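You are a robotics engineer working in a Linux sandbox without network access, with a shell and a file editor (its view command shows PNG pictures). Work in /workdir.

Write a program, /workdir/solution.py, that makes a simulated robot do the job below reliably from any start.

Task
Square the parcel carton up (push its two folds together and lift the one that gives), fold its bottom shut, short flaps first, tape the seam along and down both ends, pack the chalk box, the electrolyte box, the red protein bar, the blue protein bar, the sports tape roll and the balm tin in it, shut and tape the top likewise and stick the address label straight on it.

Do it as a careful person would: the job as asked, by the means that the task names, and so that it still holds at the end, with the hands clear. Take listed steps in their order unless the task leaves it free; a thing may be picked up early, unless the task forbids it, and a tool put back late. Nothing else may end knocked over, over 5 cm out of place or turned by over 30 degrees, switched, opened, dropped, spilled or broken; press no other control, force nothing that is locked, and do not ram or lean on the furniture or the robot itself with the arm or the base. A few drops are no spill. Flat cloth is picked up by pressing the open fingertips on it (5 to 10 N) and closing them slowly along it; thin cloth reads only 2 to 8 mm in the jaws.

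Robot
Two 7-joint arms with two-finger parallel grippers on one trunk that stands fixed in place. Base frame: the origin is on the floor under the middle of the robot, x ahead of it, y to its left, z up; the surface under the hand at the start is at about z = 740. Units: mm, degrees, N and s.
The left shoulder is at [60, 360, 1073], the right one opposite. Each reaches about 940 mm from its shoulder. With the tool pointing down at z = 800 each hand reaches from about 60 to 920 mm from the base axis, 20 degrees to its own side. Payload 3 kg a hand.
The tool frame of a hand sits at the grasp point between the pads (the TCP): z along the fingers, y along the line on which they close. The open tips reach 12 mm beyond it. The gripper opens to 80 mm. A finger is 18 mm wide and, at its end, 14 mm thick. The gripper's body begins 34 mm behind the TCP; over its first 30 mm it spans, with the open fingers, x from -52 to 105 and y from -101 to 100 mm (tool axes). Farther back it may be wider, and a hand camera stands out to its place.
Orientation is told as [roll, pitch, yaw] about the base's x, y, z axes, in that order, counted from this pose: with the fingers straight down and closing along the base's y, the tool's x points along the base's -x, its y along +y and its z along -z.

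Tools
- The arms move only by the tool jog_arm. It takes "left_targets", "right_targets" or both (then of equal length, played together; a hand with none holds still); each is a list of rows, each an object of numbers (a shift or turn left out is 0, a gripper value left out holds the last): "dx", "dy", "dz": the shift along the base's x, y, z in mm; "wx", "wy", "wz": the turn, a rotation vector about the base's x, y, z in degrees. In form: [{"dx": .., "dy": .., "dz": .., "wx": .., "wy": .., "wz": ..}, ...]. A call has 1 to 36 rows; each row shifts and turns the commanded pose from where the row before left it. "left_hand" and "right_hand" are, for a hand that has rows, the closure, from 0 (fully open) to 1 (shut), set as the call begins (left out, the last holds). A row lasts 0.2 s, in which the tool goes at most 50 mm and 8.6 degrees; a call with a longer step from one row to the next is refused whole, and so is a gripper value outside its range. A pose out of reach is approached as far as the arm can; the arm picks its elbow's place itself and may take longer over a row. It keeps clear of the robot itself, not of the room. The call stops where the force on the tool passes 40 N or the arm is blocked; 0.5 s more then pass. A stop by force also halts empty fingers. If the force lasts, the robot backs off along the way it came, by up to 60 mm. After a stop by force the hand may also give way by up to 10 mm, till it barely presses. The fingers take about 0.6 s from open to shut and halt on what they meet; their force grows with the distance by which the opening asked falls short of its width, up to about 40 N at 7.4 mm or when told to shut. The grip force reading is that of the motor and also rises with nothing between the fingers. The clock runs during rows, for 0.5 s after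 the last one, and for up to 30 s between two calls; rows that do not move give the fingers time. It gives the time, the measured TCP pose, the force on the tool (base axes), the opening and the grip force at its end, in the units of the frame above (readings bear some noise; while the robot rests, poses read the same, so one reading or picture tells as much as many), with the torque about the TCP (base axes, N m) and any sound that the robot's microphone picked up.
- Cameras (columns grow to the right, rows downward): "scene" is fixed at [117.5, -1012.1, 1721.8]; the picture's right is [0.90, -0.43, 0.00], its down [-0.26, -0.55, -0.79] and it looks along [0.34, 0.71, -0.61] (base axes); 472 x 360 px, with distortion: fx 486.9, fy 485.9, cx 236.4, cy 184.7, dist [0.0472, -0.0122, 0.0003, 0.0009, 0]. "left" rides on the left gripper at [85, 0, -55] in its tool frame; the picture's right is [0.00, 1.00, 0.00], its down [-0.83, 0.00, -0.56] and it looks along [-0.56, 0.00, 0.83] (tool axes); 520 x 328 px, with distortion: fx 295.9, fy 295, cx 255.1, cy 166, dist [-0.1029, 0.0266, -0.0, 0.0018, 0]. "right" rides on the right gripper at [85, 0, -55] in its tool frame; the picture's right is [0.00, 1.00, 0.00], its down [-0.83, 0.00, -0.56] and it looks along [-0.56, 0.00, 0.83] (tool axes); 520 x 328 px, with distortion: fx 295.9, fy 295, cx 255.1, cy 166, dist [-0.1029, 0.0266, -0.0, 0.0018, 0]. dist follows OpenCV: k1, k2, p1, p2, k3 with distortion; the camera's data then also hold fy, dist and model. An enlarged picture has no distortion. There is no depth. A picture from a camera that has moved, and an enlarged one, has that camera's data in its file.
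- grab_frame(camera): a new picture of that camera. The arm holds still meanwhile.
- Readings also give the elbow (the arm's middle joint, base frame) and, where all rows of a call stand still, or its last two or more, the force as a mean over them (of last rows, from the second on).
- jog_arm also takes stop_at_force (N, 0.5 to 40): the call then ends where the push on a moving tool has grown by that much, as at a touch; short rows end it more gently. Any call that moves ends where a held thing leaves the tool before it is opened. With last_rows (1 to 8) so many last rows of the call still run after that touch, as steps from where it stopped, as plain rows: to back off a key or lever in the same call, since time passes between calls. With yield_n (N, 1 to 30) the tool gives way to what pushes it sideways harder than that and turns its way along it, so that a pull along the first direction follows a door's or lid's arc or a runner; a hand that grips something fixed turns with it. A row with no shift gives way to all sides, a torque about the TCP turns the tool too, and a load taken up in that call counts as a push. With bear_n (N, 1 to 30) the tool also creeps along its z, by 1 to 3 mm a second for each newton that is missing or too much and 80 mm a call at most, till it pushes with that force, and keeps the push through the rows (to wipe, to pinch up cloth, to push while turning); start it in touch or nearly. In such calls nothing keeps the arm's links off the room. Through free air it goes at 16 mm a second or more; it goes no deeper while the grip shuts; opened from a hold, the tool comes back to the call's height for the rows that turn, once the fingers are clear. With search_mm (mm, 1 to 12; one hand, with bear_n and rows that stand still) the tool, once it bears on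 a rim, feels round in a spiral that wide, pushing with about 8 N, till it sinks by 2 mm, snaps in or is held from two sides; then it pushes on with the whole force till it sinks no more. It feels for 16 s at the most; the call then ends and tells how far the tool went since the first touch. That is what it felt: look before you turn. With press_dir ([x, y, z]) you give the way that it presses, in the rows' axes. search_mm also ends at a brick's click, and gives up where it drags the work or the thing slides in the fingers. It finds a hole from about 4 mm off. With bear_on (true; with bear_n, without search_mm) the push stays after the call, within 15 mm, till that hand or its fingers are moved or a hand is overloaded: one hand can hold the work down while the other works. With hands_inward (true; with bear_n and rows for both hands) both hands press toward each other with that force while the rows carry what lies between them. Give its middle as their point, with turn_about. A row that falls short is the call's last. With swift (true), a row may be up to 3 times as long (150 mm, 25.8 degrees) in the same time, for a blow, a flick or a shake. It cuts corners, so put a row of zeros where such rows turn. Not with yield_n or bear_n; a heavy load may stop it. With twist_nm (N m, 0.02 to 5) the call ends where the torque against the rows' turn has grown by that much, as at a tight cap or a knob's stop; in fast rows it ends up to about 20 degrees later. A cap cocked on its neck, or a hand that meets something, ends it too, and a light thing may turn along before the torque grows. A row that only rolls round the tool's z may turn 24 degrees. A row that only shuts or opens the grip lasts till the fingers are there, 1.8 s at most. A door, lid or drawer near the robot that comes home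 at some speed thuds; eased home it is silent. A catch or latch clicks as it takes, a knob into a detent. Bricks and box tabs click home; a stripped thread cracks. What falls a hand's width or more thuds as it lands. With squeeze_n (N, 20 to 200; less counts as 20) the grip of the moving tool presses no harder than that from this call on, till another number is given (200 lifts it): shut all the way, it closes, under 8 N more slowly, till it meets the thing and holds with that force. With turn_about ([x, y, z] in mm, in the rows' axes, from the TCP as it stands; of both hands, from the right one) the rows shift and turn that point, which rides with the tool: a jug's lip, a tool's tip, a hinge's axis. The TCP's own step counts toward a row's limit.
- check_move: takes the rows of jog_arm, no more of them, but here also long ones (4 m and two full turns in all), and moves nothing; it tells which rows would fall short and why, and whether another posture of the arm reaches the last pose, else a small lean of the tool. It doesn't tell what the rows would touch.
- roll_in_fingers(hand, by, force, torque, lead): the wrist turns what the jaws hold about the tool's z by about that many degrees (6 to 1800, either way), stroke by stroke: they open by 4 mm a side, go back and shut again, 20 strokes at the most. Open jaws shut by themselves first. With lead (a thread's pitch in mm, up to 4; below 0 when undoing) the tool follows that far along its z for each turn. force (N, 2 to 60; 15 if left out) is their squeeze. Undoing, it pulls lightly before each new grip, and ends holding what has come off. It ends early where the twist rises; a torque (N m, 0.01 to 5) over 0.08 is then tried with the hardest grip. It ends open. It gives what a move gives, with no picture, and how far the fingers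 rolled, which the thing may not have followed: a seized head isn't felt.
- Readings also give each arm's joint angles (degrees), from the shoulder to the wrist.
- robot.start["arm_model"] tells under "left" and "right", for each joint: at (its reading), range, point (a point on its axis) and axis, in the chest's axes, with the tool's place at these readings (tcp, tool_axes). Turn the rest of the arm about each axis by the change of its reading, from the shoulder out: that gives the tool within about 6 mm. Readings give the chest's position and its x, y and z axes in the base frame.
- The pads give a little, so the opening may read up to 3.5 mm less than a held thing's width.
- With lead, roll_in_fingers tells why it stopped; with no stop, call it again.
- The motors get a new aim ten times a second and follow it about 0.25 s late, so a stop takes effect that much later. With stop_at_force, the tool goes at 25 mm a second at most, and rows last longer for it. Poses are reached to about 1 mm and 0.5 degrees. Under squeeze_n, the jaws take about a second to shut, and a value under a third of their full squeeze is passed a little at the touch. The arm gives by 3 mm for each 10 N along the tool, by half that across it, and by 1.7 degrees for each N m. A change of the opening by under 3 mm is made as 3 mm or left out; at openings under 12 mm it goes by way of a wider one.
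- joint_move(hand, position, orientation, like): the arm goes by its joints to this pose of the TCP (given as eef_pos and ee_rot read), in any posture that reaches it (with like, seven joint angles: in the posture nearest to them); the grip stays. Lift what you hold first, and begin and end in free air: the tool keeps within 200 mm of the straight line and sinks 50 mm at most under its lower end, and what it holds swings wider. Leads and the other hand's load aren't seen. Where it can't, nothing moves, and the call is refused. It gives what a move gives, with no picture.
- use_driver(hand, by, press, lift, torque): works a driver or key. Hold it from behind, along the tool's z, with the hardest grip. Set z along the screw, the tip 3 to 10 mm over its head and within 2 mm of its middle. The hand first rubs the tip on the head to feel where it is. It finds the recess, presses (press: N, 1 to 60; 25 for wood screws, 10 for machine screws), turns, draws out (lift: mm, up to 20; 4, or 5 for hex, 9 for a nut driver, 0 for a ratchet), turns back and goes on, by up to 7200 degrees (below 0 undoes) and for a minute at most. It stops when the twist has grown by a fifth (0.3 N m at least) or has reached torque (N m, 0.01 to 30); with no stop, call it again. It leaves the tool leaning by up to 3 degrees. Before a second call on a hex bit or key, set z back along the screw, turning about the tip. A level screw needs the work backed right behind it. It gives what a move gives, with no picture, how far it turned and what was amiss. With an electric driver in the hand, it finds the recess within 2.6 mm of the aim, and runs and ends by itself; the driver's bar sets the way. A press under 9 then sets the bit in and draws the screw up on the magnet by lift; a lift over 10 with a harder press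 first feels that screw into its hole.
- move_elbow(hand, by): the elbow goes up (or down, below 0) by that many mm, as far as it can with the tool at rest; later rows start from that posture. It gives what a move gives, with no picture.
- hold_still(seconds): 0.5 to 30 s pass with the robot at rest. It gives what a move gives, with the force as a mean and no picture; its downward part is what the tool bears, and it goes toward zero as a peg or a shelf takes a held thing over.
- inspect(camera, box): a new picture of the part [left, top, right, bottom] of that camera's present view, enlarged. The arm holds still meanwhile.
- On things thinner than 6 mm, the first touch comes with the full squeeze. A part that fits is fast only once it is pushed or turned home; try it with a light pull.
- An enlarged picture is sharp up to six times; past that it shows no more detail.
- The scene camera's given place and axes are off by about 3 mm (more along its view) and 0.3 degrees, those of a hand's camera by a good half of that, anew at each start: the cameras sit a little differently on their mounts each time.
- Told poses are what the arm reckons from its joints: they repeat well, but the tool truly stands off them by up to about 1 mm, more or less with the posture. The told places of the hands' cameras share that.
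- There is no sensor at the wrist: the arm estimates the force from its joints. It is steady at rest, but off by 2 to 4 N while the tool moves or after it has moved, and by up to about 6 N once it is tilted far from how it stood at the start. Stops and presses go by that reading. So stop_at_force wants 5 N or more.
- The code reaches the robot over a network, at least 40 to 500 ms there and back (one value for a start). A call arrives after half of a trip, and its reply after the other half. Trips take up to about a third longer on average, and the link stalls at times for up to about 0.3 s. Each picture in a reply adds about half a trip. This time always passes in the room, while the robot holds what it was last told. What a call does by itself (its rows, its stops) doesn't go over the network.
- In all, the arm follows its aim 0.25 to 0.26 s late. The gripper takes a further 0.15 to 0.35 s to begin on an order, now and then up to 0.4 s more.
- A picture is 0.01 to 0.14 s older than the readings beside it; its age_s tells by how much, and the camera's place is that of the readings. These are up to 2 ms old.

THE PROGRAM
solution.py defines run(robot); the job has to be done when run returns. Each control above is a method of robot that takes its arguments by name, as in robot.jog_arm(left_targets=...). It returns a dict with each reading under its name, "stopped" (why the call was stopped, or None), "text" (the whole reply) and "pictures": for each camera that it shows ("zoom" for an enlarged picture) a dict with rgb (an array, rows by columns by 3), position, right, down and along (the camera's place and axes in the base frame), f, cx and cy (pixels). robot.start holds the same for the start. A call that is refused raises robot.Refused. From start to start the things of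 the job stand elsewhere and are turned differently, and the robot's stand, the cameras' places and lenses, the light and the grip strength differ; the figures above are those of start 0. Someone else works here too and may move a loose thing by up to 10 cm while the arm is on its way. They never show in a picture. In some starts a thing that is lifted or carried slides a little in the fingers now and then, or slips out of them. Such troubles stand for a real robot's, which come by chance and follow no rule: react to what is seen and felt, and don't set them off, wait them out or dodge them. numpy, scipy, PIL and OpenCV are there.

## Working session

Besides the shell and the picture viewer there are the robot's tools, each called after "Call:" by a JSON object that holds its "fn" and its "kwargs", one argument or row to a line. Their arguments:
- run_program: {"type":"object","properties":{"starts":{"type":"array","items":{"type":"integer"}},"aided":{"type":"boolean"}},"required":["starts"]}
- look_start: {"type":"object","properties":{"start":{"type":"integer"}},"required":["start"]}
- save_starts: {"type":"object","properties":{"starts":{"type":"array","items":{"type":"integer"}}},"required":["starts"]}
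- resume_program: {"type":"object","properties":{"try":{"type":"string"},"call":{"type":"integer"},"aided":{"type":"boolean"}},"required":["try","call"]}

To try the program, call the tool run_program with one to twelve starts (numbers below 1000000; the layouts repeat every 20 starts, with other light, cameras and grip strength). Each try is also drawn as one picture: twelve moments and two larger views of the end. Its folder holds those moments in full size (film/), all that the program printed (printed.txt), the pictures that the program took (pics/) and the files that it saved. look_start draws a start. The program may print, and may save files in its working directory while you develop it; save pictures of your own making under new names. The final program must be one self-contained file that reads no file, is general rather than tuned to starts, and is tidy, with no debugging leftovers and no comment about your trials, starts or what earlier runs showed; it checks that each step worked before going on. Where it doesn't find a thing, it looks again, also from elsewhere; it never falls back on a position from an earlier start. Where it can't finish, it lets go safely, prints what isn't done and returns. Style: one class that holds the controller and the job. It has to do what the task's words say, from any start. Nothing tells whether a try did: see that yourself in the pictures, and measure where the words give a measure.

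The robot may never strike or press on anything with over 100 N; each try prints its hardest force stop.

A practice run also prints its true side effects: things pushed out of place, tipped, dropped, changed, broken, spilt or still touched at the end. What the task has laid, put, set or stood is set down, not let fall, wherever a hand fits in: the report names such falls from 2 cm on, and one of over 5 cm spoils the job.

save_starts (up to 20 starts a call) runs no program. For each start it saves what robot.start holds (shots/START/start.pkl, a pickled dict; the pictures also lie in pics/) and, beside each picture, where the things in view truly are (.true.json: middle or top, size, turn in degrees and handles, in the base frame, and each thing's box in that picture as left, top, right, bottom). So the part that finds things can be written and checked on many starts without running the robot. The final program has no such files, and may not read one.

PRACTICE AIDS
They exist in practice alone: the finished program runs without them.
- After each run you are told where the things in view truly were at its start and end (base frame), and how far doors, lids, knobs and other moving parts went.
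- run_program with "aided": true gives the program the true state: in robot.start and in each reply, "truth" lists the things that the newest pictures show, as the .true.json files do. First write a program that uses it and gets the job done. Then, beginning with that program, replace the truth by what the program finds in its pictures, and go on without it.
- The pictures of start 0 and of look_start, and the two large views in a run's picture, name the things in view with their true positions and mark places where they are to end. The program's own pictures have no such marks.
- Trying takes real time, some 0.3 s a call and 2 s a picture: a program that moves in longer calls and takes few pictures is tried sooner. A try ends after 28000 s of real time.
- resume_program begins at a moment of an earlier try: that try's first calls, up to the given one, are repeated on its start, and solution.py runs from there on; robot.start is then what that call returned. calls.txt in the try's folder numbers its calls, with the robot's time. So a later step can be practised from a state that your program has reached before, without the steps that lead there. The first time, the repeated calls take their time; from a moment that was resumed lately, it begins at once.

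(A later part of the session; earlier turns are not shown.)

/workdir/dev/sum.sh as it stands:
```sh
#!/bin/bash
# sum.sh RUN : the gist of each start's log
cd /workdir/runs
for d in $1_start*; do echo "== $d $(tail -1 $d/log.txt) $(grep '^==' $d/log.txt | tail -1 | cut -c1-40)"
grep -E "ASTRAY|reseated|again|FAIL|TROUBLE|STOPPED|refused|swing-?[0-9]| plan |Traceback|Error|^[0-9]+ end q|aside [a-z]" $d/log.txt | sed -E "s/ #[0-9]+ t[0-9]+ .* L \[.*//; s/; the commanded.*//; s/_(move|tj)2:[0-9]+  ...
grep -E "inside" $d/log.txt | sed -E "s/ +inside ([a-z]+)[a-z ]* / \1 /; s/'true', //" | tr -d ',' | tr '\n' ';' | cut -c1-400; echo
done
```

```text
truly, at the start (base frame, mm): chalk box middle [428.0, 339.0, 757.0], turned 5.0 degrees; parcel carton inside top [347.0, 55.0, 828.0], turned -85.0 degrees; electrolyte box middle [609.0, -71.0, 753.0], turned 123.0 degrees; red protein bar middle [468.0, 274.0, 749.0], turned 178.0 degrees; blue protein bar middle [556.0, 387.0, 749.0], turned 158.0 degrees; sports tape roll middle [416.0, 454.0, 752.0], turned 99.0 degrees; balm tin middle [301.0, 271.0, 751.0], turned -42.0 degrees; address label middle [549.0, -471.0, 815.0], turned -87.0 degrees; parcel carton back wall middle [407.0, -110.0, 752.0], turned to 178.0 degrees (shut 90.0, open 0.0); parcel carton back top flap middle [500.0, -102.0, 752.0], turned to 0.0 degrees (shut 90.0, open 0.0); parcel carton back bottom flap middle [313.0, -119.0, 752.0], turned to 0.0 degrees (shut 90.0, open 0.0); parcel carton right wall middle [410.0, -146.0, 745.0], turned to 2.0 degrees (shut 90.0, open 0.0); parcel carton left wall middle [388.0, 94.0, 749.0], turned to 2.0 degrees (shut 90.0, open 0.0); parcel carton front top flap middle [485.0, 67.0, 742.0], turned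 to 0.0 degrees (shut 90.0, open 0.0); parcel carton right top flap middle [500.0, -137.0, 745.0], turned to -0.0 degrees (shut 90.0, open 0.0); parcel carton left top flap middle [477.0, 102.0, 749.0], turned to 0.0 degrees (shut 90.0, open 0.0)
truly, at the end (base frame, mm): parcel carton middle [402.0, -81.0, 876.0], turned -53.0 degrees; chalk box middle [428.0, 339.0, 757.0], turned 5.0 degrees; parcel carton inside top [472.0, -28.0, 921.0], turned -53.0 degrees; electrolyte box middle [602.0, 258.0, 753.0], turned 123.0 degrees; red protein bar middle [468.0, 274.0, 749.0], turned 178.0 degrees; blue protein bar middle [556.0, 387.0, 749.0], turned 158.0 degrees; sports tape roll middle [416.0, 454.0, 752.0], turned 99.0 degrees; balm tin middle [301.0, 271.0, 751.0], turned -42.0 degrees; address label middle [549.0, -471.0, 815.0], turned -87.0 degrees; parcel carton left bottom flap middle [402.0, 64.0, 966.0], turned to 0.1 degrees (shut 90.0, open 0.0); parcel carton front bottom flap middle [403.0, -81.0, 970.0], turned to 0.2 degrees (shut 90.0, open 0.0); parcel carton right bottom flap middle [549.0, -131.0, 966.0], turned to 0.1 degrees (shut 90.0, open 0.0); parcel carton back bottom flap middle [549.0, 15.0, 970.0], turned to -1.4 degrees (shut 90.0, open 0.0); parcel carton left wall middle [402.0, 64.0, 876.0], turned to 85.7 degrees (shut 90.0, open 0.0)
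truly, parts that move: parcel carton back wall turns from 90 (shut) to 0 (open) degrees: 178 at the start, 48.2 to 178 on the way, 94.3 at the end; parcel carton back top flap turns from 90 (shut) to 0 (open) degrees: 0 at the start, 0 to 0.9 on the way, 0.9 at the end; parcel carton back bottom flap turns from 90 (shut) to 0 (open) degrees: 0 at the start, -2.1 to 0.4 on the way, -1.4 at the end; parcel carton right wall turns from 90 (shut) to 0 (open) degrees: 2 at the start, 2 to 131.8 on the way, 85.7 at the end; parcel carton left wall turns from 90 (shut) to 0 (open) degrees: 2 at the start, 2 to 131.8 on the way, 85.7 at the end; parcel carton front top flap turns from 90 (shut) to 0 (open) degrees: 0 at the start, 0 to 0.3 on the way, 0.2 at the end; parcel carton right top flap turns from 90 (shut) to 0 (open) degrees: -0 at the start, -0 to -0 on the way, -0 at the end; parcel carton left top flap turns from 90 (shut) to 0 (open) degrees: 0 at the start, 0 to 0 on the way, 0 at the end
Trouble in trying to make room: stopped (right hand): the held thing left the tool; the commanded pose is now the measured one
Trouble in trying to fold the bottom shut: the carton does not stay in one place
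Trouble in trying to fold the bottom shut: the right arm does not reach
Trouble in trying to fold the bottom shut: the right arm does not reach
Trouble in trying to fold the bottom shut: the right arm does not reach
Not done: fold the bottom shut, tape the bottom, keep the room free, turn the carton over, pack the chalk box, pack the electrolyte box, pack the red protein bar, pack the blue protein bar, pack the sports tape roll, pack the balm tin, fold the top shut, tape the top, take the label, stick the label on, put the tape gun back.

start 194: the program ran to its end; ended at 1242 s after 695 calls; force stops 0; side effects: none; picture: runs/098_start194/film.png
truly, at the start (base frame, mm): parcel carton middle [491.0, 128.0, 742.0], turned -75.0 degrees; chalk box middle [382.0, 434.0, 757.0], turned 142.0 degrees; parcel carton inside top [448.0, 116.0, 828.0], turned -75.0 degrees; electrolyte box middle [708.0, 189.0, 753.0], turned -12.0 degrees; red protein bar middle [738.0, 461.0, 749.0], turned 39.0 degrees; blue protein bar middle [533.0, 370.0, 749.0], turned -64.0 degrees; sports tape roll middle [433.0, 574.0, 752.0], turned 76.0 degrees; balm tin middle [542.0, 520.0, 751.0], turned 114.0 degrees; address label middle [562.0, -397.0, 815.0], turned -70.0 degrees; parcel carton back wall middle [536.0, -36.0, 752.0], turned to 178.0 degrees (shut 90.0, open 0.0); parcel carton back bottom flap middle [446.0, -61.0, 752.0], turned to 0.0 degrees (shut 90.0, open 0.0); parcel carton right wall middle [546.0, -70.0, 745.0], turned to 2.0 degrees (shut 90.0, open 0.0); parcel carton back top flap middle [627.0, -11.0, 752.0], turned to 0.0 degrees (shut 90.0, open 0.0); red tape gun middle [613.0, -199.0, 769.0], turned -5.0 degrees; parcel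 carton front bottom flap middle [400.0, 103.0, 742.0], turned to 0.0 degrees (shut 90.0, open 0.0); parcel carton left wall middle [482.0, 162.0, 749.0], turned to 2.0 degrees (shut 90.0, open 0.0)
truly, at the end (base frame, mm): parcel carton middle [569.0, 80.0, 792.0], turned -62.0 degrees; address label middle [452.0, 18.0, 845.0], turned 27.0 degrees; parcel carton left top flap middle [455.0, 109.0, 839.0], turned to 89.9 degrees (shut 90.0, open 0.0)
truly, parts that move: parcel carton back wall turns from 90 (shut) to 0 (open) degrees: 178 at the start, 46.9 to 178 on the way, 90.1 at the end; parcel carton back bottom flap turns from 90 (shut) to 0 (open) degrees: 0 at the start, -2.1 to 90.3 on the way, 90 at the end; parcel carton right wall turns from 90 (shut) to 0 (open) degrees: 2 at the start, 2 to 133.1 on the way, 89.9 at the end; parcel carton back top flap turns from 90 (shut) to 0 (open) degrees: 0 at the start, -3.4 to 90.3 on the way, 90.2 at the end; parcel carton front bottom flap turns from 90 (shut) to 0 (open) degrees: 0 at the start, -2.3 to 90.3 on the way, 90 at the end; parcel carton left wall turns from 90 (shut) to 0 (open) degrees: 2 at the start, 2 to 133.1 on the way, 89.9 at the end; parcel carton right bottom flap turns from 90 (shut) to 0 (open) degrees: -0 at the start, -0.4 to 120.2 on the way, 89.7 at the end; parcel carton right top flap turns from 90 (shut) to 0 (open) degrees: -0 at the start, -0 to 120.7 on the way, 89.9 at the end
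The parcel is packed, taped and labelled.

start 195: the program ran to its end; ended at 392 s after 233 calls; force stops 0; side effects: none; picture: runs/098_start195/film.png
truly, at the start (base frame, mm): parcel carton middle [551.0, -26.0, 742.0], turned -58.0 degrees; chalk box middle [803.0, 107.0, 757.0], turned -80.0 degrees; parcel carton inside top [513.0, -50.0, 828.0], turned -58.0 degrees; electrolyte box middle [591.0, 251.0, 753.0], turned 12.0 degrees; red protein bar middle [687.0, 169.0, 749.0], turned -88.0 degrees; blue protein bar middle [665.0, 428.0, 749.0], turned -173.0 degrees; sports tape roll middle [441.0, 266.0, 752.0], turned 55.0 degrees; balm tin middle [491.0, 371.0, 751.0], turned 150.0 degrees; address label middle [545.0, -510.0, 815.0], turned -111.0 degrees; parcel carton back bottom flap middle [561.0, -220.0, 752.0], turned to 0.0 degrees (shut 90.0, open 0.0); parcel carton front bottom flap middle [472.0, -76.0, 742.0], turned to 0.0 degrees (shut 90.0, open 0.0); parcel carton left bottom flap middle [456.0, -44.0, 749.0], turned to 0.0 degrees (shut 90.0, open 0.0); parcel carton right bottom flap middle [583.0, -248.0, 745.0], turned to -0.0 degrees (shut 90.0, open 0.0); parcel carton back wall middle [641.0, -171.0, 752.0], turned to 178.0 degrees (shut 90.0, open 0.0); parcel carton left wall middle [533.0, 3.0, 749.0], turned to 2.0 degrees (shut 90.0, open 0.0); parcel carton back top flap middle [720.0, -122.0, 752.0], turned to 0.0 degrees (shut 90.0, open 0.0)
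truly, at the end (base frame, mm): parcel carton middle [470.0, -58.0, 876.0], turned -72.0 degrees; parcel carton inside top [552.0, -31.0, 921.0], turned -72.0 degrees; sports tape roll middle [441.0, 266.0, 752.0], turned 55.0 degrees; balm tin middle [491.0, 371.0, 751.0], turned 150.0 degrees; address label middle [545.0, -510.0, 815.0], turned -111.0 degrees; parcel carton left bottom flap middle [516.0, 80.0, 966.0], turned to 0.4 degrees (shut 90.0, open 0.0); parcel carton right bottom flap middle [591.0, -151.0, 966.0], turned to 0.3 degrees (shut 90.0, open 0.0); parcel carton front bottom flap middle [470.0, -58.0, 970.0], turned to 0.5 degrees (shut 90.0, open 0.0); parcel carton left wall middle [516.0, 80.0, 876.0], turned to 86.8 degrees (shut 90.0, open 0.0); parcel carton back bottom flap middle [638.0, -13.0, 970.0], turned to -1.3 degrees (shut 90.0, open 0.0); parcel carton right wall middle [591.0, -151.0, 876.0], turned to 86.8 degrees (shut 90.0, open 0.0)
truly, parts that move: parcel carton back bottom flap turns from 90 (shut) to 0 (open) degrees: 0 at the start, -2.2 to 0.5 on the way, -1.3 at the end; parcel carton front bottom flap turns from 90 (shut) to 0 (open) degrees: 0 at the start, 0 to 0.7 on the way, 0.5 at the end; parcel carton left bottom flap turns from 90 (shut) to 0 (open) degrees: 0 at the start, -0.4 to 0.6 on the way, 0.4 at the end; parcel carton right bottom flap turns from 90 (shut) to 0 (open) degrees: -0 at the start, -0.3 to 0.6 on the way, 0.3 at the end; parcel carton back wall turns from 90 (shut) to 0 (open) degrees: 178 at the start, 46.9 to 178 on the way, 93.2 at the end; parcel carton left wall turns from 90 (shut) to 0 (open) degrees: 2 at the start, 2 to 133.1 on the way, 86.8 at the end; parcel carton back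 top flap turns from 90 (shut) to 0 (open) degrees: 0 at the start, 0 to 0.8 on the way, 0.8 at the end; parcel carton left top flap turns from 90 (shut) to 0 (open) degrees: 0 at the start, 0 to 0 on the way, 0 at the end
Trouble in trying to fold the bottom shut: the left arm does not reach
Trouble in trying to fold the bottom shut: it found no way there; nothing moved
Trouble in trying to fold the bottom shut: it found no way there; nothing moved
Trouble in trying to fold the bottom shut: the left arm does not reach
Not done: fold the bottom shut, tape the bottom, keep the room free, turn the carton over, pack the chalk box, pack the electrolyte box, pack the red protein bar, pack the blue protein bar, pack the sports tape roll, pack the balm tin, fold the top shut, tape the top, take the label, stick the label on, put the tape gun back.

start 196: the program ran to its end; ended at 1533 s after 778 calls; force stops 0; side effects: none; picture: runs/098_start196/film.png
truly, at the start (base frame, mm): parcel carton middle [488.0, 65.0, 742.0], turned -90.0 degrees; chalk box middle [370.0, 416.0, 757.0], turned 121.0 degrees; parcel carton inside top [443.0, 65.0, 828.0], turned -90.0 degrees; electrolyte box middle [720.0, 254.0, 753.0], turned 173.0 degrees; red protein bar middle [347.0, 294.0, 749.0], turned 64.0 degrees; blue protein bar middle [645.0, 397.0, 749.0], turned 117.0 degrees; sports tape roll middle [460.0, 467.0, 752.0], turned -81.0 degrees; balm tin middle [559.0, 424.0, 751.0], turned 13.0 degrees; address label middle [563.0, -465.0, 815.0], turned -90.0 degrees; parcel carton back bottom flap middle [394.0, -105.0, 752.0], turned to 0.0 degrees (shut 90.0, open 0.0); parcel carton back wall middle [488.0, -105.0, 752.0], turned to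 178.0 degrees (shut 90.0, open 0.0); parcel carton front bottom flap middle [394.0, 65.0, 742.0], turned to 0.0 degrees (shut 90.0, open 0.0); parcel carton right bottom flap middle [398.0, -140.0, 745.0], turned to -0.0 degrees (shut 90.0, open 0.0); parcel carton left bottom flap middle [398.0, 100.0, 749.0], turned to 0.0 degrees (shut 90.0, open 0.0); parcel carton right wall middle [488.0, -140.0, 745.0], turned to 2.0 degrees (shut 90.0, open 0.0); parcel carton left wall middle [488.0, 100.0, 749.0], turned to 2.0 degrees (shut 90.0, open 0.0)
truly, at the end (base frame, mm): parcel carton middle [593.0, 16.0, 792.0], turned -62.0 degrees; address label middle [479.0, -45.0, 845.0], turned 27.0 degrees
truly, parts that move: parcel carton back bottom flap turns from 90 (shut) to 0 (open) degrees: 0 at the start, -2.2 to 90.3 on the way, 90 at the end; parcel carton back wall turns from 90 (shut) to 0 (open) degrees: 178 at the start, 47.3 to 178 on the way, 90.1 at the end; parcel carton front bottom flap turns from 90 (shut) to 0 (open) degrees: 0 at the start, -2.6 to 90.3 on the way, 90 at the end; parcel carton right bottom flap turns from 90 (shut) to 0 (open) degrees: -0 at the start, -0.2 to 120.4 on the way, 89.7 at the end; parcel carton left bottom flap turns from 90 (shut) to 0 (open) degrees: 0 at the start, 0 to 120.2 on the way, 89.7 at the end; parcel carton right wall turns from 90 (shut) to 0 (open) degrees: 2 at the start, 2 to 132.7 on the way, 89.9 at the end; parcel carton left wall turns from 90 (shut) to 0 (open) degrees: 2 at the start, 2 to 132.7 on the way, 89.9 at the end; parcel carton back top flap turns from 90 (shut) to 0 (open) degrees: 0 at the start, -2 to 90.3 on the way, 90.2 at the end
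Trouble in trying to pack the chalk box: stopped in row 5 (left hand): the held thing left the tool; the commanded pose is now the measured one
Trouble in trying to pack the electrolyte box: stopped (left hand): the held thing left the tool; the commanded pose is now the measured one
The parcel is packed, taped and labelled.

start 197: the program ran to its end; ended at 1395 s after 711 calls; force stops 0; side effects: none; picture: runs/098_start197/film.png
truly, at the start (base frame, mm): parcel carton middle [537.0, 99.0, 742.0], turned -93.0 degrees; chalk box middle [700.0, 521.0, 757.0], turned 96.0 degrees; parcel carton inside top [492.0, 101.0, 828.0], turned -93.0 degrees; electrolyte box middle [640.0, 416.0, 753.0], turned 168.0 degrees; red protein bar middle [500.0, 342.0, 749.0], turned -165.0 degrees; blue protein bar middle [442.0, 434.0, 749.0], turned -62.0 degrees; sports tape roll middle [656.0, 265.0, 752.0], turned -57.0 degrees; balm tin middle [532.0, 481.0, 751.0], turned 86.0 degrees; address label middle [645.0, -463.0, 815.0], turned -73.0 degrees; parcel carton back bottom flap middle [433.0, -65.0, 752.0], turned to 0.0 degrees (shut 90.0, open 0.0); parcel carton right bottom flap middle [435.0, -101.0, 745.0], turned to -0.0 degrees (shut 90.0, open 0.0); parcel carton back wall middle [527.0, -71.0, 752.0], turned to 178.0 degrees (shut 90.0, open 0.0); parcel carton right wall middle [525.0, -106.0, 745.0], turned to 2.0 degrees (shut 90.0, open 0.0); parcel carton front bottom flap middle [443.0, 104.0, 742.0], turned to 0.0 degrees (shut 90.0, open 0.0); parcel carton left bottom flap middle [449.0, 139.0, 749.0], turned to 0.0 degrees (shut 90.0, open 0.0); parcel carton back top flap middle [620.0, -76.0, 752.0], turned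 to 0.0 degrees (shut 90.0, open 0.0)
truly, at the end (base frame, mm): parcel carton middle [609.0, 21.0, 792.0], turned -62.0 degrees; address label middle [494.0, -41.0, 845.0], turned 28.0 degrees
truly, parts that move: parcel carton back bottom flap turns from 90 (shut) to 0 (open) degrees: 0 at the start, -1.8 to 90.3 on the way, 90 at the end; parcel carton right bottom flap turns from 90 (shut) to 0 (open) degrees: -0 at the start, -0.3 to 120.3 on the way, 89.7 at the end; parcel carton back wall turns from 90 (shut) to 0 (open) degrees: 178 at the start, 46.8 to 178 on the way, 90.1 at the end; parcel carton right wall turns from 90 (shut) to 0 (open) degrees: 2 at the start, 2 to 133.2 on the way, 89.9 at the end; parcel carton front bottom flap turns from 90 (shut) to 0 (open) degrees: 0 at the start, -2.2 to 90.3 on the way, 90 at the end; parcel carton left bottom flap turns from 90 (shut) to 0 (open) degrees: 0 at the start, -0.7 to 120.6 on the way, 89.7 at the end; parcel carton back top flap turns from 90 (shut) to 0 (open) degrees: 0 at the start, -3.1 to 90.3 on the way, 90.2 at the end; parcel carton right top flap turns from 90 (shut) to 0 (open) degrees: -0 at the start, -0.4 to 120.2 on the way, 89.9 at the end
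Trouble in trying to pack the electrolyte box: stopped in row 6 (left hand): the held thing left the tool; the commanded pose is now the measured one
The parcel is packed, taped and labelled.

start 198: the program ran to its end; ended at 1351 s after 720 calls; force stops 0; side effects: none; picture: runs/098_start198/film.png
truly, at the start (base frame, mm): parcel carton middle [532.0, 140.0, 742.0], turned -83.0 degrees; chalk box middle [754.0, 200.0, 757.0], turned 104.0 degrees; parcel carton inside top [487.0, 135.0, 828.0], turned -83.0 degrees; electrolyte box middle [747.0, 308.0, 753.0], turned 172.0 degrees; red protein bar middle [758.0, 43.0, 749.0], turned 81.0 degrees; blue protein bar middle [461.0, 391.0, 749.0], turned 127.0 degrees; sports tape roll middle [568.0, 330.0, 752.0], turned -148.0 degrees; balm tin middle [664.0, 421.0, 751.0], turned -153.0 degrees; address label middle [691.0, -513.0, 815.0], turned -108.0 degrees; parcel carton back bottom flap middle [458.0, -40.0, 752.0], turned to 0.0 degrees (shut 90.0, open 0.0); parcel carton right bottom flap middle [466.0, -74.0, 745.0], turned to -0.0 degrees (shut 90.0, open 0.0); parcel carton back wall middle [551.0, -29.0, 752.0], turned to 178.0 degrees (shut 90.0, open 0.0); parcel carton right wall middle [555.0, -64.0, 745.0], turned to 2.0 degrees (shut 90.0, open 0.0); parcel carton back top flap middle [644.0, -18.0, 752.0], turned to 0.0 degrees (shut 90.0, open 0.0); parcel carton right top flap middle [644.0, -54.0, 745.0], turned to -0.0 degrees (shut 90.0, open 0.0); red tape gun middle [593.0, -248.0, 769.0], turned 7.0 degrees
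truly, at the end (base frame, mm): parcel carton middle [616.0, 28.0, 792.0], turned -63.0 degrees; address label middle [501.0, -32.0, 845.0], turned 27.0 degrees; parcel carton left top flap middle [503.0, 59.0, 839.0], turned to 89.9 degrees (shut 90.0, open 0.0)
truly, parts that move: parcel carton back bottom flap turns from 90 (shut) to 0 (open) degrees: 0 at the start, -2.2 to 90.3 on the way, 90 at the end; parcel carton right bottom flap turns from 90 (shut) to 0 (open) degrees: -0 at the start, -0.3 to 120.2 on the way, 89.7 at the end; parcel carton back wall turns from 90 (shut) to 0 (open) degrees: 178 at the start, 46.6 to 178 on the way, 90.1 at the end; parcel carton right wall turns from 90 (shut) to 0 (open) degrees: 2 at the start, 2 to 133.4 on the way, 89.9 at the end; parcel carton back top flap turns from 90 (shut) to 0 (open) degrees: 0 at the start, -2.7 to 90.3 on the way, 90.2 at the end; parcel carton right top flap turns from 90 (shut) to 0 (open) degrees: -0 at the start, -0 to 120.4 on the way, 89.9 at the end; parcel carton front top flap turns from 90 (shut) to 0 (open) degrees: 0 at the start, -1.4 to 90.3 on the way, 90.2 at the end; parcel carton left top flap turns from 90 (shut) to 0 (open) degrees: 0 at the start, 0 to 120.2 on the way, 89.9 at the end
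The parcel is packed, taped and labelled.

start 202: the program ran to its end; ended at 1323 s after 667 calls; force stops 0; side effects: none; picture: runs/098_start202/film.png
truly, at the start (base frame, mm): parcel carton middle [638.0, 65.0, 742.0], turned -90.0 degrees; chalk box middle [781.0, 230.0, 757.0], turned -137.0 degrees; parcel carton inside top [593.0, 65.0, 828.0], turned -90.0 degrees; electrolyte box middle [664.0, 394.0, 753.0], turned -116.0 degrees; red protein bar middle [500.0, 233.0, 749.0], turned -135.0 degrees; blue protein bar middle [462.0, 345.0, 749.0], turned 85.0 degrees; sports tape roll middle [777.0, 352.0, 752.0], turned -139.0 degrees; balm tin middle [608.0, 276.0, 751.0], turned 174.0 degrees; address label middle [713.0, -465.0, 815.0], turned -90.0 degrees; parcel carton back bottom flap middle [544.0, -105.0, 752.0], turned to 0.0 degrees (shut 90.0, open 0.0); parcel carton right bottom flap middle [548.0, -140.0, 745.0], turned to -0.0 degrees (shut 90.0, open 0.0); parcel carton front bottom flap middle [544.0, 65.0, 742.0], turned to 0.0 degrees (shut 90.0, open 0.0); parcel carton back wall middle [638.0, -105.0, 752.0], turned to 178.0 degrees (shut 90.0, open 0.0); parcel carton left bottom flap middle [548.0, 100.0, 749.0], turned to 0.0 degrees (shut 90.0, open 0.0); parcel carton left wall middle [638.0, 100.0, 749.0], turned to 2.0 degrees (shut 90.0, open 0.0); parcel carton back top flap middle [732.0, -105.0, 752.0], turned to 0.0 degrees (shut 90.0, open 0.0)
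truly, at the end (base frame, mm): parcel carton middle [665.0, 17.0, 792.0], turned -63.0 degrees; address label middle [548.0, -43.0, 845.0], turned 26.0 degrees
truly, parts that move: parcel carton back bottom flap turns from 90 (shut) to 0 (open) degrees: 0 at the start, -1.9 to 90.3 on the way, 90 at the end; parcel carton right bottom flap turns from 90 (shut) to 0 (open) degrees: -0 at the start, -0 to 120.1 on the way, 89.7 at the end; parcel carton front bottom flap turns from 90 (shut) to 0 (open) degrees: 0 at the start, -2.1 to 90.3 on the way, 90 at the end; parcel carton back wall turns from 90 (shut) to 0 (open) degrees: 178 at the start, 46.7 to 178 on the way, 90.3 at the end; parcel carton left bottom flap turns from 90 (shut) to 0 (open) degrees: 0 at the start, 0 to 120.2 on the way, 89.7 at the end; parcel carton left wall turns from 90 (shut) to 0 (open) degrees: 2 at the start, 2 to 133.3 on the way, 89.7 at the end; parcel carton back top flap turns from 90 (shut) to 0 (open) degrees: 0 at the start, -2.9 to 90.3 on the way, 90.2 at the end; parcel carton right wall turns from 90 (shut) to 0 (open) degrees: 2 at the start, 2 to 133.3 on the way, 89.7 at the end
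The parcel is packed, taped and labelled.

start 205: the program ran to its end; ended at 366 s after 227 calls; force stops 0; side effects: none; picture: runs/098_start205/film.png
truly, at the start (base frame, mm): parcel carton middle [620.0, 30.0, 742.0], turned -96.0 degrees; chalk box middle [808.0, 212.0, 757.0], turned 80.0 degrees; parcel carton inside top [575.0, 35.0, 828.0], turned -96.0 degrees; electrolyte box middle [538.0, 422.0, 753.0], turned -69.0 degrees; red protein bar middle [535.0, 228.0, 749.0], turned 115.0 degrees; blue protein bar middle [708.0, 267.0, 749.0], turned -101.0 degrees; sports tape roll middle [645.0, 424.0, 752.0], turned -83.0 degrees; balm tin middle [727.0, 390.0, 751.0], turned 159.0 degrees; address label middle [633.0, -514.0, 815.0], turned -107.0 degrees; parcel carton back top flap middle [695.0, -149.0, 752.0], turned to 0.0 degrees (shut 90.0, open 0.0); parcel carton back wall middle [602.0, -139.0, 752.0], turned to 178.0 degrees (shut 90.0, open 0.0); parcel carton right top flap middle [687.0, -184.0, 745.0], turned to -0.0 degrees (shut 90.0, open 0.0); parcel carton right wall middle [598.0, -174.0, 745.0], turned to 2.0 degrees (shut 90.0, open 0.0); parcel carton front top flap middle [713.0, 20.0, 742.0], turned to 0.0 degrees (shut 90.0, open 0.0); parcel carton back bottom flap middle [508.0, -129.0, 752.0], turned to 0.0 degrees (shut 90.0, open 0.0); parcel carton right bottom flap middle [508.0, -164.0, 745.0], turned to -0.0 degrees (shut 90.0, open 0.0)
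truly, at the end (base frame, mm): parcel carton middle [513.0, -88.0, 876.0], turned -54.0 degrees; chalk box middle [808.0, 212.0, 757.0], turned 80.0 degrees; parcel carton inside top [583.0, -37.0, 921.0], turned -54.0 degrees; electrolyte box middle [538.0, 422.0, 753.0], turned -69.0 degrees; red protein bar middle [535.0, 228.0, 749.0], turned 115.0 degrees; blue protein bar middle [708.0, 267.0, 749.0], turned -101.0 degrees; address label middle [633.0, -514.0, 815.0], turned -107.0 degrees; parcel carton left bottom flap middle [514.0, 57.0, 966.0], turned to 0.6 degrees (shut 90.0, open 0.0); parcel carton front bottom flap middle [513.0, -88.0, 970.0], turned to -0.1 degrees (shut 90.0, open 0.0); parcel carton right bottom flap middle [657.0, -139.0, 966.0], turned to 0.4 degrees (shut 90.0, open 0.0); parcel carton back bottom flap middle [658.0, 7.0, 970.0], turned to -0.3 degrees (shut 90.0, open 0.0); parcel carton left wall middle [514.0, 58.0, 876.0], turned to 86.7 degrees (shut 90.0, open 0.0); parcel carton right wall middle [657.0, -139.0, 876.0], turned to 86.7 degrees (shut 90.0, open 0.0)
truly, parts that move: parcel carton back top flap turns from 90 (shut) to 0 (open) degrees: 0 at the start, -0.5 to 0.2 on the way, 0.2 at the end; parcel carton back wall turns from 90 (shut) to 0 (open) degrees: 178 at the start, 47.1 to 178 on the way, 93.3 at the end; parcel carton right top flap turns from 90 (shut) to 0 (open) degrees: -0 at the start, -0 to -0 on the way, -0 at the end; parcel carton right wall turns from 90 (shut) to 0 (open) degrees: 2 at the start, 2 to 132.9 on the way, 86.7 at the end; parcel carton front top flap turns from 90 (shut) to 0 (open) degrees: 0 at the start, 0 to 0.7 on the way, 0.7 at the end; parcel carton back bottom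 flap turns from 90 (shut) to 0 (open) degrees: 0 at the start, -1.6 to 0.7 on the way, -0.3 at the end; parcel carton right bottom flap turns from 90 (shut) to 0 (open) degrees: -0 at the start, -0 to 0.8 on the way, 0.4 at the end; parcel carton left wall turns from 90 (shut) to 0 (open) degrees: 2 at the start, 2 to 132.9 on the way, 86.7 at the end
Trouble in trying to fold the bottom shut: the carton does not stay in one place
Trouble in trying to fold the bottom shut: right hand out of reach, approached as far as the arm can: row 1 (row 1: the arm is stretched; short by 29.0 mm and 1.0 degrees)
Trouble in trying to fold the bottom shut: the right arm does not reach
Trouble in trying to fold the bottom shut: the right arm does not reach
Not done: fold the bottom shut, tape the bottom, keep the room free, turn the carton over, pack the chalk box, pack the electrolyte box, pack the red protein bar, pack the blue protein bar, pack the sports tape roll, pack the balm tin, fold the top shut, tape the top, take the label, stick the label on, put the tape gun back.

start 208: the program ran to its end; ended at 434 s after 254 calls; force stops 0; side effects: none; picture: runs/098_start208/film.png
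truly, at the start (base frame, mm): parcel carton middle [661.0, 30.0, 742.0], turned -117.0 degrees; chalk box middle [561.0, 460.0, 757.0], turned -175.0 degrees; parcel carton inside top [621.0, 50.0, 828.0], turned -117.0 degrees; electrolyte box middle [722.0, 309.0, 753.0], turned 175.0 degrees; red protein bar middle [549.0, 341.0, 749.0], turned 23.0 degrees; blue protein bar middle [822.0, 171.0, 749.0], turned -81.0 degrees; sports tape roll middle [732.0, 475.0, 752.0], turned 108.0 degrees; balm tin middle [500.0, 251.0, 751.0], turned -15.0 degrees; address label middle [794.0, -465.0, 815.0], turned -93.0 degrees; parcel carton back bottom flap middle [500.0, -79.0, 752.0], turned to 0.0 degrees (shut 90.0, open 0.0); parcel carton right bottom flap middle [488.0, -112.0, 745.0], turned to -0.0 degrees (shut 90.0, open 0.0); parcel carton back wall middle [584.0, -121.0, 752.0], turned to 178.0 degrees (shut 90.0, open 0.0); parcel carton right wall middle [568.0, -153.0, 745.0], turned to 2.0 degrees (shut 90.0, open 0.0); parcel carton left bottom flap middle [597.0, 102.0, 749.0], turned to 0.0 degrees (shut 90.0, open 0.0); parcel carton front bottom flap middle [577.0, 73.0, 742.0], turned to 0.0 degrees (shut 90.0, open 0.0); parcel carton back top flap middle [667.0, -164.0, 752.0], turned to 0.0 degrees (shut 90.0, open 0.0)
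truly, at the end (base frame, mm): parcel carton middle [513.0, -69.0, 876.0], turned -53.0 degrees; electrolyte box middle [722.0, 309.0, 753.0], turned 175.0 degrees; blue protein bar middle [822.0, 171.0, 749.0], turned -81.0 degrees; sports tape roll middle [732.0, 475.0, 752.0], turned 108.0 degrees; address label middle [794.0, -465.0, 815.0], turned -93.0 degrees; parcel carton left bottom flap middle [513.0, 76.0, 966.0], turned to 0.4 degrees (shut 90.0, open 0.0); parcel carton front bottom flap middle [513.0, -69.0, 970.0], turned to 1.1 degrees (shut 90.0, open 0.0); parcel carton right bottom flap middle [658.0, -120.0, 966.0], turned to 0.3 degrees (shut 90.0, open 0.0); parcel carton back bottom flap middle [658.0, 26.0, 970.0], turned to 0.2 degrees (shut 90.0, open 0.0); parcel carton left wall middle [513.0, 76.0, 876.0], turned to 86.5 degrees (shut 90.0, open 0.0)
truly, parts that move: parcel carton back bottom flap turns from 90 (shut) to 0 (open) degrees: 0 at the start, -2.2 to 0.3 on the way, 0.2 at the end; parcel carton right bottom flap turns from 90 (shut) to 0 (open) degrees: -0 at the start, -0 to 0.4 on the way, 0.3 at the end; parcel carton back wall turns from 90 (shut) to 0 (open) degrees: 178 at the start, 47.5 to 178 on the way, 93.5 at the end; parcel carton right wall turns from 90 (shut) to 0 (open) degrees: 2 at the start, 2 to 132.5 on the way, 86.5 at the end; parcel carton left bottom flap turns from 90 (shut) to 0 (open) degrees: 0 at the start, 0 to 0.5 on the way, 0.4 at the end; parcel carton front bottom flap turns from 90 (shut) to 0 (open) degrees: 0 at the start, 0 to 1.1 on the way, 1.1 at the end; parcel carton back top flap turns from 90 (shut) to 0 (open) degrees: 0 at the start, 0 to 1.2 on the way, 1.2 at the end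; parcel carton left wall turns from 90 (shut) to 0 (open) degrees: 2 at the start, 2 to 132.5 on the way, 86.5 at the end
Trouble in trying to fold the bottom shut: right hand out of reach, approached as far as the arm can: row 1 (row 1: the arm is stretched; short by 18.0 mm and 0.0 degrees)
Trouble in trying to fold the bottom shut: the right arm does not reach
Trouble in trying to fold the bottom shut: the carton does not stay in one place
Trouble in trying to fold the bottom shut: the carton does not stay in one place
Not done: fold the bottom shut, tape the bottom, keep the room free, turn the carton over, pack the chalk box, pack the electrolyte box, pack the red protein bar, pack the blue protein bar, pack the sports tape roll, pack the balm tin, fold the top shut, tape the top, take the label, stick the label on, put the tape gun back.
```

```bash
cd /workdir && dev/sum.sh 098 150 7; sed -n '/== fold the bottom/,$p' runs/098_start205/log.txt | cut -c1-200 | head -40
```

```text
== 098_start190 end t521 cpu 30 == fold the bottom shut step 4 #129 t273
19 aside chalk box [640. 320. -21.]
ASTRAY 126 [ 8. 23.  0.]
      plan right room 7 [ 607. -122. 1084.]
      plan right room 7 [ 688. -105. 1084.]
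      plan right room 7 [ 654.  -82. 1084.]
43   see OPEN189 q0.83 [697, 10, 97, -27, 0, 8, 0] err 125.7 6.8 -28.9 FAIL
      plan right room 6 [ 609. -119. 1084.]

== 098_start191 end t1278 cpu 54 == put the tape gun back step 18 #710 t1
21 aside chalk box [640. 360.  19.]
24 rake [-39. -10.   0.] merit 34 plan 39 lean -180 cam 50
30 aside blue protein bar [580. 220. 106.]
      plan left room -5 [ 353. -229. 1004.]
ASTRAY press 16
62 again
   refused joint_move it found no way there; nothing moved
103 chalk 0.0562 (1 46 21 1 0);113 electrolyte 0.0276 (0 -38 17 0 0);124 red 0.0526 (0 -36 39 0 0);133 blue 0.0340 (0 -37 58 0 0);142 sports 0.0603 (0 41 50 32 0);150 balm 0.0874 (0 36 74 14 0);

== 098_start192 end t421 cpu 28 == fold the bottom shut step 4 #110 t204
ASTRAY 126 [24. 15.  0.]
      plan right room 7 [ 674. -106. 1084.]
      plan right room 7 [ 742.  -92. 1084.]
      plan right room 6 [ 732.  -76. 1084.]
37   see OPEN189 q0.77 [663, 34, 125, 0, 46, 0, 12] err 61.2 41.2 -0.2 FAIL
      plan right room 6 [ 676. -103. 1084.]
      plan right room -34 [ 813.  -12. 1084.]

== 098_start193 end t507 cpu 30 == fold the bottom shut step 4 #180 t371
   STOPPED #23 joint_move stopped (right hand): the held thing left the tool
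TROUBLE make_room:1133 set_aside:1145 put_back:861 swing:796 Trouble('stopped (right hand): the held thing left the tool
      plan left room 2 [ 549.  -74. 1145.]
28 aside electrolyte box [600. 260. 123.]
ASTRAY 126 [1. 1. 0.]
      plan right room 6 [ 548. -136. 1084.]
      plan right room 6 [ 626. -114. 1084.]

== 098_start194 end t1241 cpu 52 == put the tape gun back step 18 #695 t1
18 aside tape gun [ 800. -280.   -4.]
83   see chalk box q0.74 [382, 433, 142] err -0.2 -0.8 -0.5 FAIL
84 rake [40.  0.  0.] merit 34 plan 15 lean -180 cam 49
      plan left room 6 [ 506.  -33. 1070.]
      plan left room 2 [ 452.  -61. 1070.]
ASTRAY press 16
151 again
94 chalk 0.0556 (0 46 21 0 0);102 electrolyte 0.0246 (0 -38 17 0 0);110 red 0.0461 (0 -37 39 0 0);119 blue 0.0283 (0 -37 58 0 0);128 sports 0.0597 (0 41 50 -14 0);136 balm 0.0875 (1 34 74 25 0);

== 098_start195 end t392 cpu 19 == fold the bottom shut step 4 #130 t249
21 aside red protein bar [580. 360.  91.]
ASTRAY 108 [24. 10.  0.]
      plan right room 7 [ 590. -153. 1084.]
      plan right room 6 [ 760.  -70. 1084.]
      plan left room -208 [ 373.  -74. 1084.]
TROUBLE fold:1341 true_up:1315 Trouble('the left arm does not reach')
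      plan right room -22 [ 689.  -14. 1084.]

== 098_start196 end t1531 cpu 75 == put the tape gun back step 18 #778 t1
18 aside tape gun [ 600. -320.  -27.]
ASTRAY 108 [ 3. 22.  0.]
86 rake [ 39. -10.   0.] merit 34 plan 12 lean -180 cam 49
   STOPPED #332 jog_arm stopped in row 5 (left hand): the held thing left the tool
TROUBLE pack:1688 pick:1743 lift:841 Trouble('stopped in row 5 (left hand): the held thing left the tool
      plan left room 6 [ 548.    6. 1070.]
      plan left room 2 [ 490.  -12. 1070.]
105 chalk 0.0604 (0 46 21 0 0);113 electrolyte 0.0000 (173 257 13 -29 0);124 electrolyte 0.0337 (0 -39 17 0 0);138 red 0.0494 (0 -37 39 0 0);147 blue 0.0334 (-1 -37 58 0 0);156 sports 0.0604 (0 41 50 10 0);164 balm 0.0866 (1 32 74 8 0);

== 098_start197 end t1393 cpu 47 == put the tape gun back step 18 #711 t1
18 aside tape gun [ 500. -380.  -53.]
ASTRAY 126 [ 5. 23.  0.]
82   see balm tin q0.10 [533, 485, 0]  FAIL
      plan left room 5 [ 558.   10. 1070.]
   STOPPED #337 jog_arm stopped in row 6 (left hand): the held thing left the tool
TROUBLE pack:1688 pick:1743 lift:842 Trouble('stopped in row 6 (left hand): the held thing left the tool
      plan left room 4 [ 510.  -27. 1070.]
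88 chalk 0.0593 (0 47 21 0 0);108 electrolyte 0.0246 (0 -38 17 0 0);119 red 0.0480 (0 -37 39 0 0);128 blue 0.0258 (0 -38 58 0 0);136 sports 0.0611 (0 40 50 -29 0);144 balm 0.0861 (0 34 74 -5 0);

== 098_start198 end t1349 cpu 61 == put the tape gun back step 18 #720 t1
18 aside tape gun [ 620. -380.    8.]
30 rake [-21.  77.   0.] merit 30 plan 19 lean -90 cam -37
36 aside red protein bar [640. 340.  77.]
      plan left room 5 [ 555.  -37. 1070.]
      plan left room 4 [ 501.  -64. 1070.]
      plan right room 7 [ 649. -268. 1081.]
      plan left room -18 [439.  86. 950.]
108 chalk 0.0647 (0 45 21 0 0);118 electrolyte 0.0280 (0 -37 17 0 0);128 red 0.0498 (0 -37 39 0 0);137 blue 0.0287 (0 -37 58 -1 0);146 sports 0.0624 (0 40 50 32 0);154 balm 0.0869 (0 32 74 28 0);

== 098_start202 end t1320 cpu 42 == put the tape gun back step 18 #667 t1
ASTRAY press 16
47 again
      plan left room 4 [ 605.   -9. 1070.]
      plan left room 5 [ 551.  -36. 1070.]
      plan left room 6 [460. 342. 887.]
      plan left room 8 [ 617.   -2. 1070.]
      plan left room -19 [487.  73. 950.]
87 chalk 0.0646 (0 47 21 0 0);97 electrolyte 0.0280 (0 -37 17 0 0);107 red 0.0532 (0 -36 39 0 0);116 blue 0.0326 (0 -38 58 0 0);124 sports 0.0604 (0 41 50 39 0);135 balm 0.0868 (0 34 74 1 0);

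== 098_start205 end t366 cpu 21 == fold the bottom shut step 4 #109 t207
ASTRAY 126 [ 8. -0.  0.]
      plan right room 7 [ 654. -140. 1084.]
      plan right room 6 [ 733. -130. 1084.]
      plan right room 6 [ 669. -136. 1084.]
      plan right room 6 [ 744. -140. 1084.]
      plan right room 7 [ 669. -132. 1084.]
TROUBLE fold:1341 true_up:1313 Trouble('the carton does not stay in one place')

== 098_start208 end t434 cpu 25 == fold the bottom shut step 4 #94 t203
ASTRAY 126 [ 5. 18.  0.]
      plan right room 7 [ 656. -123. 1084.]
      plan right room 7 [ 733. -102. 1084.]
      plan right room 6 [ 642. -130. 1084.]
      plan right room -28 [ 798.    5. 1084.]
TROUBLE fold:1341 true_up:1315 swing:797 Trouble('right hand out of reach, approached as far as the arm can: row 1 (row 1: the arm is stretched; short
      plan right room 6 [ 656. -121. 1084.]

== fold the bottom shut step 4 #109 t207
34   see OPEN189 q0.99 [584, -41, 125, -1, -1, 3, 6] err -1.5 -0.3 -1.1 
      plan right room 7 [ 654. -140. 1084.]
35   see OPEN189 q0.87 [725, -9, 94, -20, 0, 23, -4] err 104.4 6.3 -32.4 
      plan right room 6 [ 733. -130. 1084.]
36   see OPEN189 q0.92 [600, -36, 124, 0, 6, -5, 2] err 13.5 4.7 -1.7 
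      plan right room 6 [ 669. -136. 1084.]
37   see OPEN189 q0.88 [739, -19, 92, -26, -9, 20, -25] err 118.7 -4.1 -34.1 
      plan right room 6 [ 744. -140. 1084.]
38   see OPEN189 q0.97 [599, -33, 125, 0, 7, 159, 30] err 12.3 7.9 -1.0 
      plan right room 7 [ 669. -132. 1084.]
39   see OPEN189 q0.88 [738, -10, 94, -25, -7, 19, -3] err 116.9 4.6 -31.9 
TROUBLE fold:1341 true_up:1313 Trouble('the carton does not stay in one place')
40 trouble #155 t259 [513, -88, 876] -54.0 90 kw=93 lw=87 rw=87 L [1,-1,0] o70.3 m52 R [-1,0,4] o70.3 m70
     left [530, 67, 1085] [20, 0, 13, 116, 0, 63, 68]
     right [669, -132, 1084] [12, 18, 10, 93, -3, 69, -12]
41   see OPEN189 q0.99 [584, -40, 125, -1, -1, 3, 6] err -1.4 0.5 -1.3 
      plan right room 7 [ 653. -140. 1084.]
42   see OPEN189 q0.86 [722, -6, 93, -19, -14, 23, -1] err 101.0 8.4 -32.9 
      plan right room 7 [ 728. -128. 1084.]
43   see OPEN189 q0.89 [582, -44, 125, -19, -14, 23, -1] err -4.6 -3.0 -1.1 
      plan right room 6 [ 652. -143. 1084.]
44   see OPEN189 q0.88 [732, 59, 125, -1, 5, -1, -42] err 110.9 74.2 -1.2 
      plan right room -13 [ 801.  -40. 1084.]
TROUBLE fold:1341 true_up:1315 swing:797 _move2:1978 Trouble('right hand out of reach, approached as far as the arm can: row 1 (row 1: the arm is stretched; short by 29.0 mm and 1.0 degrees)')
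45 trouble #195 t316 [513, -88, 876] -54.0 90 kw=93 lw=87 rw=87 L [-1,-1,-1] o70.0 m64 R [-2,2,1] o70.0 m6
     left [662, 160, 1084] [9, 15, 11, 97, -3, 68, 55]
     right [776, -52, 1075] [22, 58, 4, 29, -4, 93, -11]
46   see OPEN189 q0.95 [584, -38, 305, -180, 0, 8, 138] err -1.0 2.6 -1.1 
      plan left room 4 [ 654. -138. 1084.]
      plan right room -508 [ 515.   62. 1084.]
TROUBLE fold:1341 true_up:1315 Trouble('the right arm does not reach')
47 trouble #209 t338 [513, -88, 876] -54.0 90 kw=93 lw=87 rw=87 L [1,0,0] o70.0 m9 R [-1,0,3] o70.0 m48
     left [653, -137, 1084] [42, 55, -5, 32, 4, 93, -106]
     right [470, -342, 1232] [10, -30, -10, 126, 8, 79, -70]
48   see OPEN189 q0.99 [584, -40, 305, -1, -1, 7, 3] err -1.1 0.3 -1.1 
      plan left room 5 [ 654. -140. 1084.]
      plan right room -505 [ 515.   59. 1084.]
TROUBLE fold:1341 true_up:1315 Trouble('the right arm does not reach')
49 trouble #222 t357 [513, -88, 876] -54.0 90 kw=93 lw=87 rw=87 L [1,0,0] o70.0 m3 R [-2,0,2] o70.0 m47
```

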